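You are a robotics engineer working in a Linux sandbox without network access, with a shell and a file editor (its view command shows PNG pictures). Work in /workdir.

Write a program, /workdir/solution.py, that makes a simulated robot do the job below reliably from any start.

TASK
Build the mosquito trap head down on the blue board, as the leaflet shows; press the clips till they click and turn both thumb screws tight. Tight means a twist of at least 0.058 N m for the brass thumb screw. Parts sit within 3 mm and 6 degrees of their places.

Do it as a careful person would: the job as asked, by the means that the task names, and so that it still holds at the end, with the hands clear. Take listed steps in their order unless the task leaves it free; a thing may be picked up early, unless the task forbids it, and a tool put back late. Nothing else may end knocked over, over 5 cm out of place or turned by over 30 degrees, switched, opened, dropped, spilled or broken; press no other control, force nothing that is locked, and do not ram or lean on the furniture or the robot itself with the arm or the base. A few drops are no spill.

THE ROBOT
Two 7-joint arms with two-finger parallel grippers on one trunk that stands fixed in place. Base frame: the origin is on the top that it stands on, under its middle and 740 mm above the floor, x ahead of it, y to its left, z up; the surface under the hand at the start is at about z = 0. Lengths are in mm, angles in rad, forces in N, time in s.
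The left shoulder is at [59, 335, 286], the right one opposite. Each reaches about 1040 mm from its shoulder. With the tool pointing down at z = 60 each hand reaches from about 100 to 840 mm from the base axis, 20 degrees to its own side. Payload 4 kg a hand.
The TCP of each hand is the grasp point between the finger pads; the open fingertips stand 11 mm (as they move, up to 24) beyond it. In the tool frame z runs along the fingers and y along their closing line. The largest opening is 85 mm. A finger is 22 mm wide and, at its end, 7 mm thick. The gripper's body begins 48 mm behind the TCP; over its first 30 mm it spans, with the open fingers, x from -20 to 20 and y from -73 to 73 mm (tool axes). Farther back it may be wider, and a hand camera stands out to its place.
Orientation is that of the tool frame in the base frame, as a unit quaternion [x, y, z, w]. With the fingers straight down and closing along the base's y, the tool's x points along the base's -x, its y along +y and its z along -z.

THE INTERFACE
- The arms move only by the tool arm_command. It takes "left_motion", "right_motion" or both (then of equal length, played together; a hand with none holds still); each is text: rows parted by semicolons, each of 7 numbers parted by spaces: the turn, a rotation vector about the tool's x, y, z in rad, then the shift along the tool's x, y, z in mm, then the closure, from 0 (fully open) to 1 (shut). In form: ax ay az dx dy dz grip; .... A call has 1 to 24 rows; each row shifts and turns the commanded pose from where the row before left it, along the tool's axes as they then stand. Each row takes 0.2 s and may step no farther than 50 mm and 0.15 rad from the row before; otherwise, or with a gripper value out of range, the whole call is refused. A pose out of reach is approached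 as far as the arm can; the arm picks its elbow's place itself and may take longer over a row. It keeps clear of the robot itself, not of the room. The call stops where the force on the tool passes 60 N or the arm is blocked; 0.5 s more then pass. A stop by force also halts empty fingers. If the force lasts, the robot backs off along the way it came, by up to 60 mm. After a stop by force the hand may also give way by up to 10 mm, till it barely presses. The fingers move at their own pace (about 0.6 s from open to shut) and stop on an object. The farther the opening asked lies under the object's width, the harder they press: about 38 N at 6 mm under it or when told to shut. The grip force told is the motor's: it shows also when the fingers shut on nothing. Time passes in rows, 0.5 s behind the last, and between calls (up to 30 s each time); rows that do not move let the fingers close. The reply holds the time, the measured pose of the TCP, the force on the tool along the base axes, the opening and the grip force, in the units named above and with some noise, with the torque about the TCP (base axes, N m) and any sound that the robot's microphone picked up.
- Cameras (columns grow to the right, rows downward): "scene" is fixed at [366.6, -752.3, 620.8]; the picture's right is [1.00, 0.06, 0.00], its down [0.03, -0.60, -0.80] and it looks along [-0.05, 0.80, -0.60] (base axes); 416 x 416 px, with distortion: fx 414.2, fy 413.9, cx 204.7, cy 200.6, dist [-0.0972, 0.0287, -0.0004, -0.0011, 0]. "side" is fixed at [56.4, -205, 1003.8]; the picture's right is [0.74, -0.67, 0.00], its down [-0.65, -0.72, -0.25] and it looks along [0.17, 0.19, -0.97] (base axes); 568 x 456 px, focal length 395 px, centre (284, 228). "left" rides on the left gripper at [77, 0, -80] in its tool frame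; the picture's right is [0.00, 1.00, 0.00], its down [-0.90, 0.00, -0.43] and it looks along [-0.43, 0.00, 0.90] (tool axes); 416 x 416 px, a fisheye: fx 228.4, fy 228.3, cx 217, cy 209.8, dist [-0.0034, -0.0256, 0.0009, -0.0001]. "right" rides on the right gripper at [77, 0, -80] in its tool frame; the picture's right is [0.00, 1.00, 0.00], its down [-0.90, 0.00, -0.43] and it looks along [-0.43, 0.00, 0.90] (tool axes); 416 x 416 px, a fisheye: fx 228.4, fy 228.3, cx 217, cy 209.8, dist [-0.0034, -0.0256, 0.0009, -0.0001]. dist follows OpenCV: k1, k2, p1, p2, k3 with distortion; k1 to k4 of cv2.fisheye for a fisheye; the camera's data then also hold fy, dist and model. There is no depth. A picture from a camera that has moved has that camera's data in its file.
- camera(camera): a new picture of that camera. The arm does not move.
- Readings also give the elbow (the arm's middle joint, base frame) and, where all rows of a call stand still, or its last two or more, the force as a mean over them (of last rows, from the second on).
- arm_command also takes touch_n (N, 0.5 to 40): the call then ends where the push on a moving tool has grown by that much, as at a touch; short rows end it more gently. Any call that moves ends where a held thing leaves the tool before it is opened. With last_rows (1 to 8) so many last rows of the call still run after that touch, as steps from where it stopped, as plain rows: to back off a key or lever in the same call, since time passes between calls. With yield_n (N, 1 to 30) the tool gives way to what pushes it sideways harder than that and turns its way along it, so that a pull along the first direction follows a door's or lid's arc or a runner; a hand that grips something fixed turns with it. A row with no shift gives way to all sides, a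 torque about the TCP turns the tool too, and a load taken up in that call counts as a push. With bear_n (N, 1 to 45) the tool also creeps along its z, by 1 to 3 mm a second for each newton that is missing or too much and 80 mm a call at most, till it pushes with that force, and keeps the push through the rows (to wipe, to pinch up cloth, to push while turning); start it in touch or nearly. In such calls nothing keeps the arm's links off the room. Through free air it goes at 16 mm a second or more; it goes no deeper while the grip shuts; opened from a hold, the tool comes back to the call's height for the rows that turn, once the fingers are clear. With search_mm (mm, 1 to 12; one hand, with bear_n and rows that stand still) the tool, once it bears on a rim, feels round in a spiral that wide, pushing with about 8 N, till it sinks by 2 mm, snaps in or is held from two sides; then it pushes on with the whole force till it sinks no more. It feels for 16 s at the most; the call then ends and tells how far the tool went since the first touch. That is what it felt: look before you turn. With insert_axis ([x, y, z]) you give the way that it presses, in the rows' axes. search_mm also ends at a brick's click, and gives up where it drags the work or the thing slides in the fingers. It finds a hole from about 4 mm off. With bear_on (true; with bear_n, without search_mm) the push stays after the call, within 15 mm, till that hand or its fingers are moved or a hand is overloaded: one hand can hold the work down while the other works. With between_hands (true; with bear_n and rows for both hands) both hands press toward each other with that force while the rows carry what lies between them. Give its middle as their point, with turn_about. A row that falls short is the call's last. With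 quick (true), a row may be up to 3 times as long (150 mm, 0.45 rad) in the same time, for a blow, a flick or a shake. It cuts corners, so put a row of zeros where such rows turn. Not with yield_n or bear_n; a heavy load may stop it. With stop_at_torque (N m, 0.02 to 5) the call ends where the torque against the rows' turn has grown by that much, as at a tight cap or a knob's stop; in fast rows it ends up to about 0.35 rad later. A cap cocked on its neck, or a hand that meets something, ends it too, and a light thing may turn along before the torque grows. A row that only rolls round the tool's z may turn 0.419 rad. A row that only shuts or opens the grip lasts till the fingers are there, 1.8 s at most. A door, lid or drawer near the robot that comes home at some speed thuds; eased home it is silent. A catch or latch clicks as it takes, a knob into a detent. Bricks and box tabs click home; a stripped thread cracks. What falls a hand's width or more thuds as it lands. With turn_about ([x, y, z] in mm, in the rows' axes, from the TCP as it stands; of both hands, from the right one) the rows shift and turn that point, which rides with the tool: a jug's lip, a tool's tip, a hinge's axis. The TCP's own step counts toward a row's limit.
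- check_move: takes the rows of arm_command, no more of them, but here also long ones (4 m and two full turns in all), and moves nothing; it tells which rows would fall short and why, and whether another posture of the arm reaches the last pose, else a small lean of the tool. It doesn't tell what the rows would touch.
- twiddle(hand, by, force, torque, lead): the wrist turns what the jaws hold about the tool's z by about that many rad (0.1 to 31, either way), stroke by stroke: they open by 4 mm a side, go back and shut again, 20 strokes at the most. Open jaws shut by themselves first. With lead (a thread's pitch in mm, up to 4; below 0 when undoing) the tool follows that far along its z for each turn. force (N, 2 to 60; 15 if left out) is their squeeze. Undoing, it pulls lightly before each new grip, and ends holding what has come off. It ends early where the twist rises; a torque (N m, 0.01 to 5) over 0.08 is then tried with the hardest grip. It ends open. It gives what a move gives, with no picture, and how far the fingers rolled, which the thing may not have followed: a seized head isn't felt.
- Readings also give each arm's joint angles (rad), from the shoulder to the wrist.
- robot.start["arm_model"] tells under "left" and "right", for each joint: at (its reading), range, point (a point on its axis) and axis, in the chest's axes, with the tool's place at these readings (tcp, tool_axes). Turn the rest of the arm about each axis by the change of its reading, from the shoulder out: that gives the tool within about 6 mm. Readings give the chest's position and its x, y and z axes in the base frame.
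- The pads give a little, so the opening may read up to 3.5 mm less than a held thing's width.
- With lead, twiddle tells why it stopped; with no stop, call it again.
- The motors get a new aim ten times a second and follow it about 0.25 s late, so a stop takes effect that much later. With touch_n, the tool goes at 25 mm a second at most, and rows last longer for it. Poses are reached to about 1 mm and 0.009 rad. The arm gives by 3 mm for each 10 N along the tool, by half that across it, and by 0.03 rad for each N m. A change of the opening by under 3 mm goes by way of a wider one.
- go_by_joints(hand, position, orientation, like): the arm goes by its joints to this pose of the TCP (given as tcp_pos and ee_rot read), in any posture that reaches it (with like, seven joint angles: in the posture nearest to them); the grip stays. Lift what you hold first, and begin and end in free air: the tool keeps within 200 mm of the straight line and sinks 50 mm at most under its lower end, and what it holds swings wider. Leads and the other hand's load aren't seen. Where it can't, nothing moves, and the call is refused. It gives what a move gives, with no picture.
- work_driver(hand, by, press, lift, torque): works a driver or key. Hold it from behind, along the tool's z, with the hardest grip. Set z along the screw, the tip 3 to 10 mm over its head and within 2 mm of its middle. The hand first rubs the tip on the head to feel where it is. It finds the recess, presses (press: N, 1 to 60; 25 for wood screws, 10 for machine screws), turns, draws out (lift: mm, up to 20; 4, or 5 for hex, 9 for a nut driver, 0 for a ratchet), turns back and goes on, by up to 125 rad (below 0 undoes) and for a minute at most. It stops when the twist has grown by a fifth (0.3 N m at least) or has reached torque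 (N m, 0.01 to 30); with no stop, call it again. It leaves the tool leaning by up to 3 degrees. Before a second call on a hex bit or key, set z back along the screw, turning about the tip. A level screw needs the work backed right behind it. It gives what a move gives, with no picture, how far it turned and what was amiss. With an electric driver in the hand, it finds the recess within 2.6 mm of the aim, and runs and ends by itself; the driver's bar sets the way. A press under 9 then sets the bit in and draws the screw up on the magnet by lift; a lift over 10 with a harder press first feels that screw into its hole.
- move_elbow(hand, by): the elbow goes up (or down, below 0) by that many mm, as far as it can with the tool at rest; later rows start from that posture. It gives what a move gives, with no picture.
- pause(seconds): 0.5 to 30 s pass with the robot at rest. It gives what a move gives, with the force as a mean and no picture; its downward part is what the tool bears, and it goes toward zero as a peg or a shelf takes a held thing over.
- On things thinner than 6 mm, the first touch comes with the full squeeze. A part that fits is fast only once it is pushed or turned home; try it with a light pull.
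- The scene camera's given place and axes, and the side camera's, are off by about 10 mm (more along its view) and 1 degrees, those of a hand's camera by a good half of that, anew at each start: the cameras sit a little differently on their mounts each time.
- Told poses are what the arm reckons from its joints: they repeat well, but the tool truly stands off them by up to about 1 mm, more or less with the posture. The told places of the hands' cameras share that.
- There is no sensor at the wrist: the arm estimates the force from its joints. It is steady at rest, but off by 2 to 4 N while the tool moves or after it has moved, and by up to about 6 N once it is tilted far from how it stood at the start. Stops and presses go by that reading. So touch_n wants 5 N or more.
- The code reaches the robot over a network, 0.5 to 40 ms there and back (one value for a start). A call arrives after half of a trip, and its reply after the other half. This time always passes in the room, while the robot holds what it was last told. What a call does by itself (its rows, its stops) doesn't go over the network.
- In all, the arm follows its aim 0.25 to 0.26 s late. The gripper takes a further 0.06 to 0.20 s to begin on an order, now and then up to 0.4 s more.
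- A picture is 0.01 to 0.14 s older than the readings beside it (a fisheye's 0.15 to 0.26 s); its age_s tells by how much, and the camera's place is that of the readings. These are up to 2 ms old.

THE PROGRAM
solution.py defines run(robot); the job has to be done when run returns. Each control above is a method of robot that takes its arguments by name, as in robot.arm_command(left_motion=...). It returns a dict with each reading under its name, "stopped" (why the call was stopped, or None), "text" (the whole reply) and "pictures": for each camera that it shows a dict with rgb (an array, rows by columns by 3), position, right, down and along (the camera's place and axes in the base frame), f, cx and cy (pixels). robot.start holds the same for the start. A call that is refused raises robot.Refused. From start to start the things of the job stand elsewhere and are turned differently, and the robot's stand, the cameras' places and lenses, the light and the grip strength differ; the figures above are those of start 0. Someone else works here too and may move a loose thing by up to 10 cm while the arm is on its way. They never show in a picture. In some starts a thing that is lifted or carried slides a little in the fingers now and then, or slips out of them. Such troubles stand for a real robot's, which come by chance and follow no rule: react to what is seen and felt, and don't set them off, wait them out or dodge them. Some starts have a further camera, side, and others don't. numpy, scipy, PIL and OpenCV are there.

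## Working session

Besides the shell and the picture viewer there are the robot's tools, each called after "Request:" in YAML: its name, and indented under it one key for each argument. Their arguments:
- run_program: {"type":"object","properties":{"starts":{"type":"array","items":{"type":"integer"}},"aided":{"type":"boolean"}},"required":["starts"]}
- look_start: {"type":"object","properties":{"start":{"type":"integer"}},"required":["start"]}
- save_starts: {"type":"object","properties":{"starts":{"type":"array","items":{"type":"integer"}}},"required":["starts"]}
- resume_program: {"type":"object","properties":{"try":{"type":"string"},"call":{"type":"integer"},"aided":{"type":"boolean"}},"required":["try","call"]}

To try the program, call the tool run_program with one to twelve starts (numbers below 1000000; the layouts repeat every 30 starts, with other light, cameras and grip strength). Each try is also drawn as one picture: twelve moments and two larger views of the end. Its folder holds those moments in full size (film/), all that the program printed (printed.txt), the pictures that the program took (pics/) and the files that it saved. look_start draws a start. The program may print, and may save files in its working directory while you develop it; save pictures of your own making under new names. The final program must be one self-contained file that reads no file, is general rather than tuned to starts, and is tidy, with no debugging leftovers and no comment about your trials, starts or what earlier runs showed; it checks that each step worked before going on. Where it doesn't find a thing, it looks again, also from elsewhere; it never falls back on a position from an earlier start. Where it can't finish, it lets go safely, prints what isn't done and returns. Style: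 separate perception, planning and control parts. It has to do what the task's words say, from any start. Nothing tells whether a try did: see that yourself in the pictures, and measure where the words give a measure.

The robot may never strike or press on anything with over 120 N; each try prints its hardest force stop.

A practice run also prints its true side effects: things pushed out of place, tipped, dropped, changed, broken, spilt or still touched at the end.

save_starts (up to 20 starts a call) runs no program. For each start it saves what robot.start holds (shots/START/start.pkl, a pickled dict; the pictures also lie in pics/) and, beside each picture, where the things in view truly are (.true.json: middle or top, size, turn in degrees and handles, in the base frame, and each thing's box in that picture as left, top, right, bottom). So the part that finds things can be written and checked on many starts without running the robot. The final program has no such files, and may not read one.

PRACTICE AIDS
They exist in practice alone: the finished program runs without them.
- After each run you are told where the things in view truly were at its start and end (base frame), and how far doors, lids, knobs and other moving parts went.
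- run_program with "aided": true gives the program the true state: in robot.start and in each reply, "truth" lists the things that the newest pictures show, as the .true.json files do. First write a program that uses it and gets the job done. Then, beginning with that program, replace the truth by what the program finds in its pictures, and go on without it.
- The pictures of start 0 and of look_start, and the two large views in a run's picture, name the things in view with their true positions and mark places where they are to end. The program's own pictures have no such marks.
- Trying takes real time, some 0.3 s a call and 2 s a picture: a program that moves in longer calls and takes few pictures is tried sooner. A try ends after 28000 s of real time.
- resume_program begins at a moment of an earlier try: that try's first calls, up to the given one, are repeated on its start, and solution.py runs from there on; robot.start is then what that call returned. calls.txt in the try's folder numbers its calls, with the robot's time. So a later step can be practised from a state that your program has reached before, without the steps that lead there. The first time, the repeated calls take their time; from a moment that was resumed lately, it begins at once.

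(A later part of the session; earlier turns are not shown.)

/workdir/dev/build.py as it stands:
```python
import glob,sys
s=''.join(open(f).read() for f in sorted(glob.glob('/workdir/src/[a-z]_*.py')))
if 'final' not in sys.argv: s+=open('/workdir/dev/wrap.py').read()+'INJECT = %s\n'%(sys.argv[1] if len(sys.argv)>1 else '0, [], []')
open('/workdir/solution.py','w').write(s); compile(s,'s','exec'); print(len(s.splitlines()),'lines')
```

```bash
cd /workdir/dev; python sm.py 32 14 0 2 7; cat tr.py tt.py sub.py | head -80
```

```text
===== 032_start0
  foot | !! INJECT drop foot 0.15 (241.3 -307.4 75.1 y0.1 t0.3)
  foot | !! set_down it slipped out of the fingers
  foot | #381 601.9 r use go_by_joints (423.9 -304.2 259.9 | 0 0 0) F [-1.2 0.5 0.1] w 15.7 j -0.417 0.241
  foot | -- propose (239.2 -310.6 12.2 y-0.1 t0.5) 0.83 3.8s
  foot | -- examine (239.9 -310.7 11.0 y-0.1 t0.0) (239.8 -310.7 11.0 y-0.1 t0.5) 0.75/0.78; 2.2s
  foot | !! INJECT drop foot 0.35 (316.7 -259.4 129.3 y0.1 t0.2)
  foot | !! set_down it slipped out of the fingers
  foot | -- propose (315.1 -260.9 25.6 y-0.1 t179.0) 0.59 3.1s
  foot | -- examine (316.8 -260.2 10.3 y0.1 t0.0) (316.8 -260.1 23.3 y0.1 t178.9) 0.61/0.63; 1.8s
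===== 032_start2
  post | !! INJECT drop post 0.25 (273.0 204.8 67.9 y-0.1 t0.3)
  post | !! set_down it slipped out of the fingers
  post | -- propose (275.0 199.9 13.4 y0.2 t7.8) 0.76 8.4s
  post | -- examine (273.5 204.7 13.2 y0.1 t0.0) (273.6 204.7 13.2 y0.1 t0.3) 0.69/0.70; 4.2s
  screw | !! INJECT drop screw 0.35 (430.8 -25.8 132.8 y0.1 t0.4)
  screw | !! set_down it slipped out of the fingers
  screw | -- propose (429.1 -25.3 18.9 y89.8 t89.6) 0.78 1.9s
  screw | -- examine (430.1 -25.0 18.9 y88.8 t90.0) (430.1 -25.0 18.9 y-91.6 t90.0) 0.79/0.79; 3.4s
  screw | -- choose side -1 w14 pick [429. -59. 40. -91. 30. -0.] place [326. -23. 138. -45. -60. 0.] 0.4s
  screw | FIT check screw (429.4 -24.0 19.0 y-92.2 t90.0) d [-0.7 1. 0.2] n58 q0.56
  screw | FIT pick screw (429.8 -27.0 19.0 y87.0 t90.0) d [ 0.5 -2.9 -0.1] n72 q0.34
===== 032_start7
  post | !! INJECT drop post 0.25 (271.6 159.8 68.6 y0.1 t0.1)
  post | !! set_down it slipped out of the fingers
  post | -- propose (272.1 167.2 20.2 y179.2 t89.4) 0.86 15.5s
  post | -- examine (272.4 167.2 19.1 y178.5 t90.0) (272.4 167.2 19.1 y178.5 t90.0) 0.78/0.83; 4.2s
  post | -- choose side -1 w55 STAGED pick [273. 189. 33. -92. -0. 0.] place [411. 68. 35. 1. -0. 0.] 1.2s
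  post | FIT check post (271.5 167.5 19.2 y179.2 t90.3) d [-0.9 0.3 0.2] n123 q0.66
  post | FIT pick post (271.4 167.5 19.2 y179.0 t90.3) d [-0.1 -0.1 0. ] n129 q0.70
  post | FIT in_fingers post (431.8 67.2 34.2 y-89.7 t89.6) d [-0.5 -0.1 0.6] n127 q0.56
  post | -- choose side 1 w55 pick [402. 67. 36. 1. -30. 0.] place [ 300. -108. 74. 90. 60. 0.] 0.2s
  post | FIT check post (434.1 66.8 19.2 y-90.1 t90.0) d [ 1.6 -1. 0.2] n132 q0.67
  post | FIT pick post (434.7 66.8 19.0 y-90.2 t90.3) d [ 0.6 0. -0.1] n127 q0.50
  foot | !! INJECT drop foot 0.25 (313.0 -283.9 108.2 y-0.1 t0.2)
  foot | !! set_down it slipped out of the fingers
  foot | #477 766.2 r use go_by_joints (423.5 -308.1 260.2 | 0 0 -0) F [ 0.3 1.9 -0.8] w 16.3 j -0.335 0.222
  ... 16
# montage of hunt views with the true thing's place: tr.py run name first count
from lib import *
import sys
run,name=sys.argv[1:3]; first=int(sys.argv[3]); cnt=int(sys.argv[4]); ims=[]
for l in [l for l in looks(run) if l['call']>=first][:cnt]:
    v=view_of(l,np.array(l['mount'])); T=[t for t in l['truth'] if name in t['name']]
    if len(sys.argv)>5: p=np.array(eval(sys.argv[5]),float)
    else: p=np.array(T[0]['centre'] if T else [300,0,20],float)
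    u=v.project(p[None])[0]; h=float(os.environ.get('H',50)); n=int(os.environ.get('N',220)); K=n/2/h
    im=cv2.warpAffine(v.picture['rgb'],np.array([[K,0,n/2-K*u[0]],[0,K,n/2-K*u[1]]]),(n,n),flags=cv2.INTER_CUBIC)
    cv2.putText(im,'%d %s'%(l['call'],l['tag'][:8]),(2,12),0,.4,(255,255,0)); ims.append(im)
if T: print({k:T[0][k] for k in T[0] if k!='box'})
show(ims,min(6,len(ims)))
import json,sys
run,name=sys.argv[1:3]; a,b=int(sys.argv[3]),int(sys.argv[4]); last=None
for l in map(json.loads,open(f'/workdir/runs/{run}/looks.txt')):
    t=[(t['centre'],t['yaw'],t.get('tilt')) for t in l['truth'] if name in t['name']]
    if t and t!=last and a<=l['call']<=b: print(l['call'],l['tag'],t); last=t
def sub(path, old, new):
    path='/workdir/src/'+{'a':'a_geometry','b':'b_models','c':'c_perception','d':'d_planning','e':'e_control','f':'f_job'}[path]+'.py'
    s=open(path).read(); assert s.count(old)==1,(path,old,s.count(old)); open(path,'w').write(s.replace(old,new))
```

```bash
cd /workdir/dev; grep -n "INJECT drop screw" -A60 ../runs/032_start1/log.txt | cut -c1-190 | grep -v LOOK | head -50; H=45 N=300 python tr.py 032_start1 screw 298 6 "(452,-35,18)"; cp ../v.png ../v0.png
```

```text
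349:!! INJECT drop screw 0.25 (453.3 -21.6 103.6 y-0.2 t0.3)
350-#284 419.6 r set_down (453.4 -21.5 151.1 | -0 -0 -0) e [-0.6 0.1 0.8] F [ 0. 1.5 -1.3] w 3.3 el -300 j 0.122 0.827
351-#285 420.4 r set_down (453.4 -21.5 151.1 | -0 -0 -0) e [-0.6 0.1 0.8] F [ 0.3 1.5 -1.2] w 3.3 el -300 j 0.122 0.827
352-!! set_down it slipped out of the fingers
353-#286 421.3 r let_go (453.4 -21.5 151.1 | -0 -0 -0) e [-0.6 0.1 0.8] F [ 0.3 1.7 -1.1] w 13.2 el -300 j 0.122 0.827
354-#287 422.4 r let_go (453.4 -21.0 186.7 | -0 -0 0) e [-0.3 0.6 0.1] F [-0.9 2.1 0.1] w 13.2 el -305 j 0.115 0.785
355-#288 423.7 r travel (461.7 -19.2 191.8 | -0 -0 -0) e [-0.3 0.5 -0.2] F [ 0. 2.9 -0.9] w 13.2 el -303 j 0.12 0.792
356-#289 425.0 r hunt (462.0 -19.2 191.7 | -0 -0 -0) e [ 0.1 0.3 -0.2] F [ 0.5 1.6 -0.9] w 85.2 el -303 j 0.12 0.792
358--- propose (448.2 -48.4 13.8 y-0.1 t1.2) 0.56 1.6s
359-#291 428.4 r travel (448.0 -48.5 109.9 | 0 0 0) e [ 0.1 -0.1 0.1] F [-0.3 2.3 0.5] w 85.2 el -314 j 0.073 0.846
361-#293 432.0 r travel (447.3 -48.7 110.2 | -80 0 0) e [-0.6 -0.3 0.4] F [0. 0.8 0.8] w 85.2 el -272 j 0.241 0.712
363--- examine (452.2 -23.9 19.6 y94.6 t90.0) (452.2 -23.9 19.4 y94.5 t89.5) 0.79/0.79; 2.6s
364-#295 444.2 r travel (301.2 -76.7 222.5 | 0 -0 -0) e [0.6 0.1 0.6] F [-0.4 0.2 -0.6] w 85.2 el -355 j -0.082 0.468
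365-#296 445.1 r look_at_trap (301.3 -76.7 222.4 | -0 0 -0) e [0.4 0.1 0.3] F [-0.5 -0.1 -1.3] w 69.9 el -356 j -0.087 0.473
367-FIT place_trap trap (299.8 -76.8 11.9 y0.1 t0.2) d [-0.9 -0. -0.1] s0.74 p0 n271 q0.76
368--- choose side -1 w14 STAGED pick [454. -47. 39. -85. -0. 0.] place [390. 58. 40. 0. -0. 0.] 6.2s
369-#299 446.4 r approach (301.2 -76.6 222.4 | 0 -0 -0) e [0.2 0.1 0.2] F [-0.5 0.9 -0.5] w 30.0 el -354 j -0.082 0.468
370-#300 449.9 r travel (454.2 -46.0 83.3 | -85 0 -0) e [ 0.2 0.8 -0.3] F [-1. 1.2 -0.7] w 30.0 el -259 j 0.274 0.759
372-FIT check screw (451.7 -23.7 19.6 y-82.6 t90.0) d [-0.5 0.1 -0. ] s0.51 p0 n72 q0.59
373-#302 450.8 r pick (452.8 -46.5 71.0 | -86 0 -0) e [-0.5 0.2 -0.6] F [-0.3 1.1 -1. ] w 30.0 el -255 j 0.283 0.775
374-#303 452.8 r pick (453.7 -46.2 47.6 | -86 0 -0) e [0.4 0.5 9. ] F [-2.4 1. 0.5] w 30.0 el -248 j 0.291 0.819 ['stopped in row 7 (righ']
375-!! pick the fingers met something on the way down
376-#304 453.7 r let_go (453.7 -46.3 47.5 | -86 0 -0) e [ 0. -0.1 -0.1] F [-1.5 0.4 -0.5] w 39.9 el -248 j 0.291 0.819
377-#305 454.8 r let_go (453.2 -46.7 83.4 | -86 0 0) e [-0.5 -0.5 -0.2] F [ 0.2 0.1 -0.7] w 39.9 el -260 j 0.267 0.757
378-#306 458.1 r travel (452.2 -43.8 192.2 | -0 -0 0) e [-0.9 -0.1 0.2] F [-0.3 1.6 -0.2] w 39.9 el -323 j 0.054 0.749
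379-#307 459.4 r hunt (453.2 -43.9 192.1 | -0 -0 0) e [ 0.5 -0.2 0. ] F [-0.9 0.9 -0.7] w 85.2 el -323 j 0.054 0.75
381--- propose (451.6 -23.6 20.2 y83.7 t89.8) 0.70 1.5s
382-#309 462.7 r travel (452.7 -40.7 99.4 | -0 -0 0) e [-0.4 -0.2 0.1] F [0.5 2.6 0. ] w 85.2 el -304 j 0.105 0.867
384-#311 466.1 r travel (452.4 -40.3 99.8 | -80 0 -0) e [-0.7 0.2 0.5] F [-0.7 1.1 -0.8] w 85.2 el -260 j 0.271 0.742
386--- examine (451.9 -23.8 19.7 y95.0 t90.0) (451.9 -23.8 19.5 y95.2 t89.1) 0.77/0.77; 3.0s
387-#313 480.1 r travel (300.2 -77.9 221.6 | 0 -0 0) e [-0.1 -1.1 -0.3] F [ 0.1 1.4 -0.1] w 85.2 el -356 j -0.091 0.456
388-#314 481.0 r look_at_trap (300.2 -77.9 221.5 | 0 -0 0) e [-0.1 -0.7 -0.3] F [-0.1 1.7 -0.8] w 70.5 el -356 j -0.091 0.456
390-FIT place_trap trap (300.2 -77.0 11.8 y0.1 t0.2) d [-0.2 -0.2 -0.2] s0.74 p0 n283 q0.75
391--- choose side -1 w14 pick [455. -61. 39. -85. 45. -0.] place [332. -19. 141. -60. -45. 0.] 7.6s
392-#317 482.3 r approach (300.2 -77.9 221.5 | 0 -0 0) e [-0. -0.4 -0.2] F [ 0. 1.8 -0.9] w 30.3 el -356 j -0.091 0.456
393-#318 487.6 r travel (455.1 -61.2 83.8 | -85 45 0) e [ 0. -0.5 -0.6] F [1.4 1.2 0.3] w 30.3 el -504 j -0.478 1.047
394-#319 488.5 r travel (454.9 -61.4 84.0 | -85 45 0) e [-0.2 -0.7 -0.4] F [0.9 1.7 0.5] w 30.3 el -502 j -0.476 1.044
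396-FIT check screw (452.2 -24.6 19.8 y40.6 t90.0) d [ 0.3 -0.8 0.1] s0.27 p0 n56 q0.32
397-#321 489.4 r pick (453.3 -61.8 72.2 | -88 45 -0) e [-0.2 -0.2 -0.2] F [0.3 1.9 0.3] w 30.3 el -505 j -0.478 1.061
398-#322 491.4 r pick (453.9 -61.6 48.3 | -88 45 -0) e [0.4 0. 8.9] F [1.2 1.9 1.3] w 30.3 el -505 j -0.464 1.115 ['stopped in row 8 (righ']
399-!! pick the fingers met something on the way down
400-#323 492.3 r let_go (453.9 -61.6 48.2 | -88 45 -0) e [ 0. 0. -0.1] F [1.3 1.1 0.5] w 40.5 el -506 j -0.466 1.115
401-#324 493.4 r let_go (454.3 -62.1 84.2 | -88 45 0) e [ 0.4 -0.5 -0.1] F [ 0.5 1.1 -0.6] w 40.5 el -505 j -0.487 1.035
402-#325 498.7 r travel (430.6 -287.7 260.2 | -7 4 0) e [ 2.6 20.3 0.2] F [-1.2 1.8 -1. ] w 40.5 el -484 j -0.738 0.559
403-#326 500.0 r travel (428.7 -308.5 259.9 | 0 -0 -0) e [ 0.7 -0.5 -0.1] F [-0.1 1.4 -0.8] w 40.5 el -496 j -0.86 0.539
404-#327 502.5 r use go_by_joints (428.1 -307.9 260.3 | -0 0 -0) e [-0.2 0.3 0.3] F [-0.7 1.2 -0.2] w 40.5 el -381 j -0.461 0.258
405-#328 505.9 r travel (452.8 -52.0 192.3 | 0 -0 0) e [-0.7 -0.2 0.3] F [-0.9 0.9 -1. ] w 40.5 el -284 j 0.223 0.593
406-#329 506.9 r hunt (452.8 -52.0 192.4 | 0 -0 0) e [-0.4 -0.1 0.3] F [-1.1 0.9 -0.8] w 85.2 el -284 j 0.223 0.593
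408--- propose (452.4 -24.4 18.9 y90.0 t88.9) 0.76 1.6s
409-#331 510.4 r travel (453.0 -41.0 98.2 | -0 -0 0) e [-0.2 0.4 -0. ] F [0.2 0.5 0.4] w 85.2 el -257 j 0.286 0.735
{'name': 'brass thumb screw', 'centre': [452.0, -41.0, 19.0], 'size': [14.0, 14.0, 34.0], 'yaw': -155.0, 'tilt': 90, 'foot_top_z': [12.0, 26.0]}
```

```bash
cd /workdir/dev; grep -n "INJECT drop foot" -A130 ../runs/032_start3/log.txt | cut -c1-190 | grep -E "pick|choose|approach" | head -40
```

```text
554--- choose side -1 w16 pick [ 264. -286. 41. -90. -30. 0.] place [263. -32. 204. -90. -30. 0.] 3.0s
555-#449 708.5 r approach (299.2 -77.1 253.8 | 0 -0 0) e [-0.2 -0.1 0.1] F [-0.3 0.5 0.7] w 32.0 el -298 j 0.538 0.171
557-#451 LOOK approach
558-#452 713.5 r pick (263.6 -285.6 73.9 | -90 -30 0) e [-0.6 0.2 0.3] F [-0.8 0.8 0.9] w 32.0 el -187 j 0.756 0.534
559-#453 715.6 r pick (264.1 -285.6 40.6 | -90 -30 0) e [-0.1 0.2 0. ] F [-0.9 0.2 1.5] w 32.0 el -154 j 0.791 0.646
560-#454 LOOK pick
561-FIT pick foot (264.2 -291.7 11.7 y-0.0 t0.1) d [-0. 1.2 0. ] s0.11 p0 n40 q0.15
562-!! pick it is not between the fingers
579--- choose side -1 w16 pick [ 264. -286. 40. -90. -30. 0.] place [264. -32. 204. -91. -30. 0.] 2.8s
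580-#469 744.6 r approach (300.4 -76.5 253.9 | -0 0 0) e [0.1 0.1 0.1] F [-0.8 0. 0.2] w 32.5 el -297 j 0.565 0.173
582-#471 LOOK approach
583-#472 748.5 r choose check_move (263.8 -286.9 85.8 | -90 -30 0) e [-0.3 -0.6 0.2] F [0.2 1.1 0.3] w 32.5 el -198 j 0.75 0.496 ['right hand would fall short: row 1, 2 (row 1: joint 4 at it
584-#473 748.5 r choose check_move (263.8 -286.9 85.8 | -90 -30 0) e [-0.3 -0.6 0.2] F [0.2 1.1 0.3] w 32.5 el -198 j 0.75 0.496 ['right hand would fall short: row 1, 2 (row 1: joint 4 at it
585-#474 748.5 r choose check_move (263.8 -286.9 85.8 | -90 -30 0) e [-0.3 -0.6 0.2] F [0.2 1.1 0.3] w 32.5 el -198 j 0.75 0.496 ['right hand would fall short: row 1 (row 1: joint 4 at its e
586-#475 748.5 r choose check_move (263.8 -286.9 85.8 | -90 -30 0) e [-0.3 -0.6 0.2] F [0.2 1.1 0.3] w 32.5 el -198 j 0.75 0.496 ['right hand would fall short: row 1, 2 (row 1: joint 4 at it
587-#476 748.5 r choose check_move (263.8 -286.9 85.8 | -90 -30 0) e [-0.3 -0.6 0.2] F [0.2 1.1 0.3] w 32.5 el -198 j 0.75 0.496 ['right hand would fall short: row 1 (row 1: joint 4 at its e
588-#477 748.5 r choose check_move (263.8 -286.9 85.8 | -90 -30 0) e [-0.3 -0.6 0.2] F [0.2 1.1 0.3] w 32.5 el -198 j 0.75 0.496 ['right hand would fall short: row 1, 2 (row 1: joint 4 at it
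589-#478 748.5 r choose check_move (263.8 -286.9 85.8 | -90 -30 0) e [-0.3 -0.6 0.2] F [0.2 1.1 0.3] w 32.5 el -198 j 0.75 0.496 ['right hand would fall short: row 1, 2 (row 1: joint 4 at it
590-#479 748.5 r choose check_move (263.8 -286.9 85.8 | -90 -30 0) e [-0.3 -0.6 0.2] F [0.2 1.1 0.3] w 32.5 el -198 j 0.75 0.496 ['right hand would fall short: row 1 (row 1: joint 4 at its e
591-#480 748.5 r choose check_move (263.8 -286.9 85.8 | -90 -30 0) e [-0.3 -0.6 0.2] F [0.2 1.1 0.3] w 32.5 el -198 j 0.75 0.496 ['right hand would fall short: row 1, 2 (row 1: joint 4 at it
592-#481 748.5 r choose check_move (263.8 -286.9 85.8 | -90 -30 0) e [-0.3 -0.6 0.2] F [0.2 1.1 0.3] w 32.5 el -198 j 0.75 0.496 ['right hand would fall short: row 1, 2 (row 1: joint 4 at it
593-#482 748.5 r choose check_move (263.8 -286.9 85.8 | -90 -30 0) e [-0.3 -0.6 0.2] F [0.2 1.1 0.3] w 32.5 el -198 j 0.75 0.496 ['right hand would fall short: row 1, 2 (row 1: joint 4 at it
594-#483 748.5 r choose check_move (263.8 -286.9 85.8 | -90 -30 0) e [-0.3 -0.6 0.2] F [0.2 1.1 0.3] w 32.5 el -198 j 0.75 0.496 ['right hand would fall short: row 1, 2 (row 1: joint 4 at it
595-#484 748.5 r choose check_move (263.8 -286.9 85.8 | -90 -30 0) e [-0.3 -0.6 0.2] F [0.2 1.1 0.3] w 32.5 el -198 j 0.75 0.496 ['right hand would fall short: row 1, 2 (row 1: joint 4 at it
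596-#485 748.5 r choose check_move (263.8 -286.9 85.8 | -90 -30 0) e [-0.3 -0.6 0.2] F [0.2 1.1 0.3] w 32.5 el -198 j 0.75 0.496 ['right hand would fall short: row 1, 2 (row 1: joint 4 at it
597-#486 748.5 r choose check_move (263.8 -286.9 85.8 | -90 -30 0) e [-0.3 -0.6 0.2] F [0.2 1.1 0.3] w 32.5 el -198 j 0.75 0.496 ['right hand would fall short: row 1, 2 (row 1: joint 4 at it
598-#487 748.5 r choose check_move (263.8 -286.9 85.8 | -90 -30 0) e [-0.3 -0.6 0.2] F [0.2 1.1 0.3] w 32.5 el -198 j 0.75 0.496 ['right hand would fall short: row 1, 2 (row 1: joint 4 at it
599-#488 748.5 r choose check_move (263.8 -286.9 85.8 | -90 -30 0) e [-0.3 -0.6 0.2] F [0.2 1.1 0.3] w 32.5 el -198 j 0.75 0.496 ['right hand would fall short: row 1, 2 (row 1: joint 4 at it
600-#489 748.5 r choose check_move (263.8 -286.9 85.8 | -90 -30 0) e [-0.3 -0.6 0.2] F [0.2 1.1 0.3] w 32.5 el -198 j 0.75 0.496 ['right hand would fall short: row 1, 2 (row 1: joint 4 at it
601-#490 748.5 r choose check_move (263.8 -286.9 85.8 | -90 -30 0) e [-0.3 -0.6 0.2] F [0.2 1.1 0.3] w 32.5 el -198 j 0.75 0.496 ['right hand would fall short: row 1, 2 (row 1: joint 4 at it
602-#491 748.5 r choose check_move (263.8 -286.9 85.8 | -90 -30 0) e [-0.3 -0.6 0.2] F [0.2 1.1 0.3] w 32.5 el -198 j 0.75 0.496 ['right hand would fall short: row 1, 2 (row 1: joint 4 at it
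603-!! choose no grasp of it is in reach
620--- choose side -1 w16 pick [ 268. -293. 41. -0. 15. 0.] place [267. -40. 204. -0. 15. 0.] 4.4s
621-#506 788.5 r approach (299.3 -77.1 254.0 | -0 -0 -0) e [-0.4 -0.2 0.2] F [-0.6 0.3 0.8] w 32.5 el -292 j 0.677 0.162
623-#508 LOOK approach
625-#509 792.5 r pick (267.8 -292.1 72.9 | 0 15 0) e [-0.1 0.9 -0.7] F [-0.3 1.7 2. ] w 32.5 el -327 j 0.047 0.45
626-#510 794.5 r pick (268.2 -292.0 49.1 | 0 15 0) e [0.3 1. 8.5] F [-0.1 1.4 2. ] w 32.5 el -353 j -0.086 0.543 ['stopped in row 7 (righ']
627-!! pick the fingers met something on the way down
643--- choose side -1 w16 pick [ 267. -291. 41. 30. 15. 0.] place [266. -38. 204. 30. 15. 0.] 4.0s
644-#524 819.3 r approach (300.6 -77.0 254.0 | -0 -0 0) e [ 0.2 -0.1 0.1] F [-0.7 -0.2 2.2] w 32.5 el -302 j 0.468 0.183
```

View /workdir/v0.png

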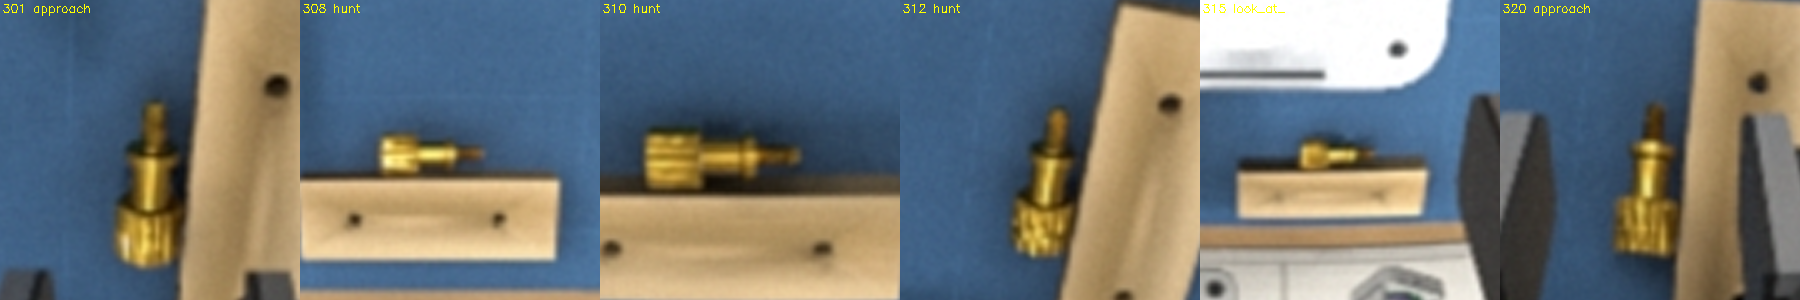

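```bash
cd /workdir/dev; H=60 N=300 python tr.py 032_start3 foot 440 12 "(264,-293,18)"; cp ../v.png ../v1.png
```

```text
{'name': 'rubber foot', 'centre': [262.0, -114.0, 178.0], 'size': [16.0, 16.0, 13.0], 'yaw': -90.0, 'tilt': 0, 'foot_top_z': [171.0, 184.0]}
```

View /workdir/v1.png

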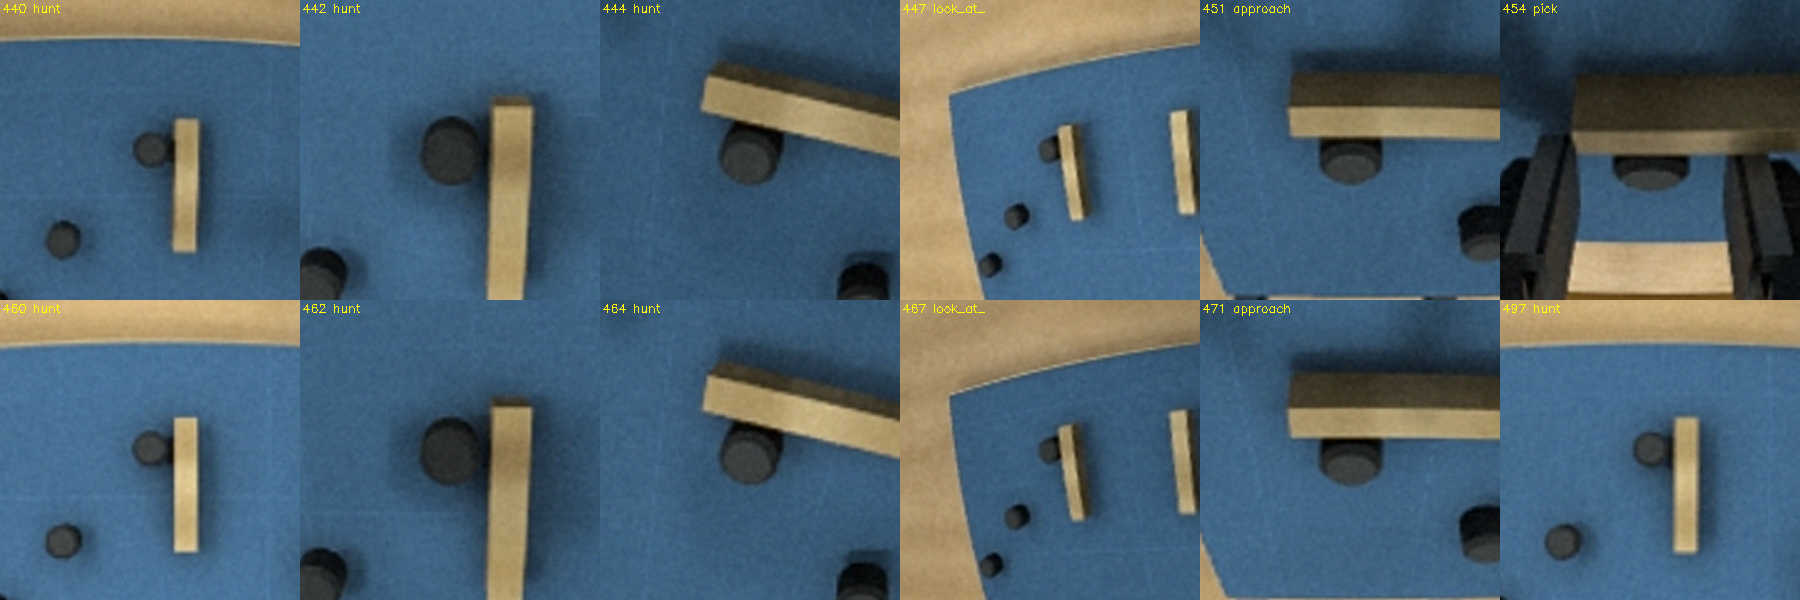

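```bash
cd /workdir; cp -r src src_v3; cd dev; python build.py
```

```text
1863 lines
```

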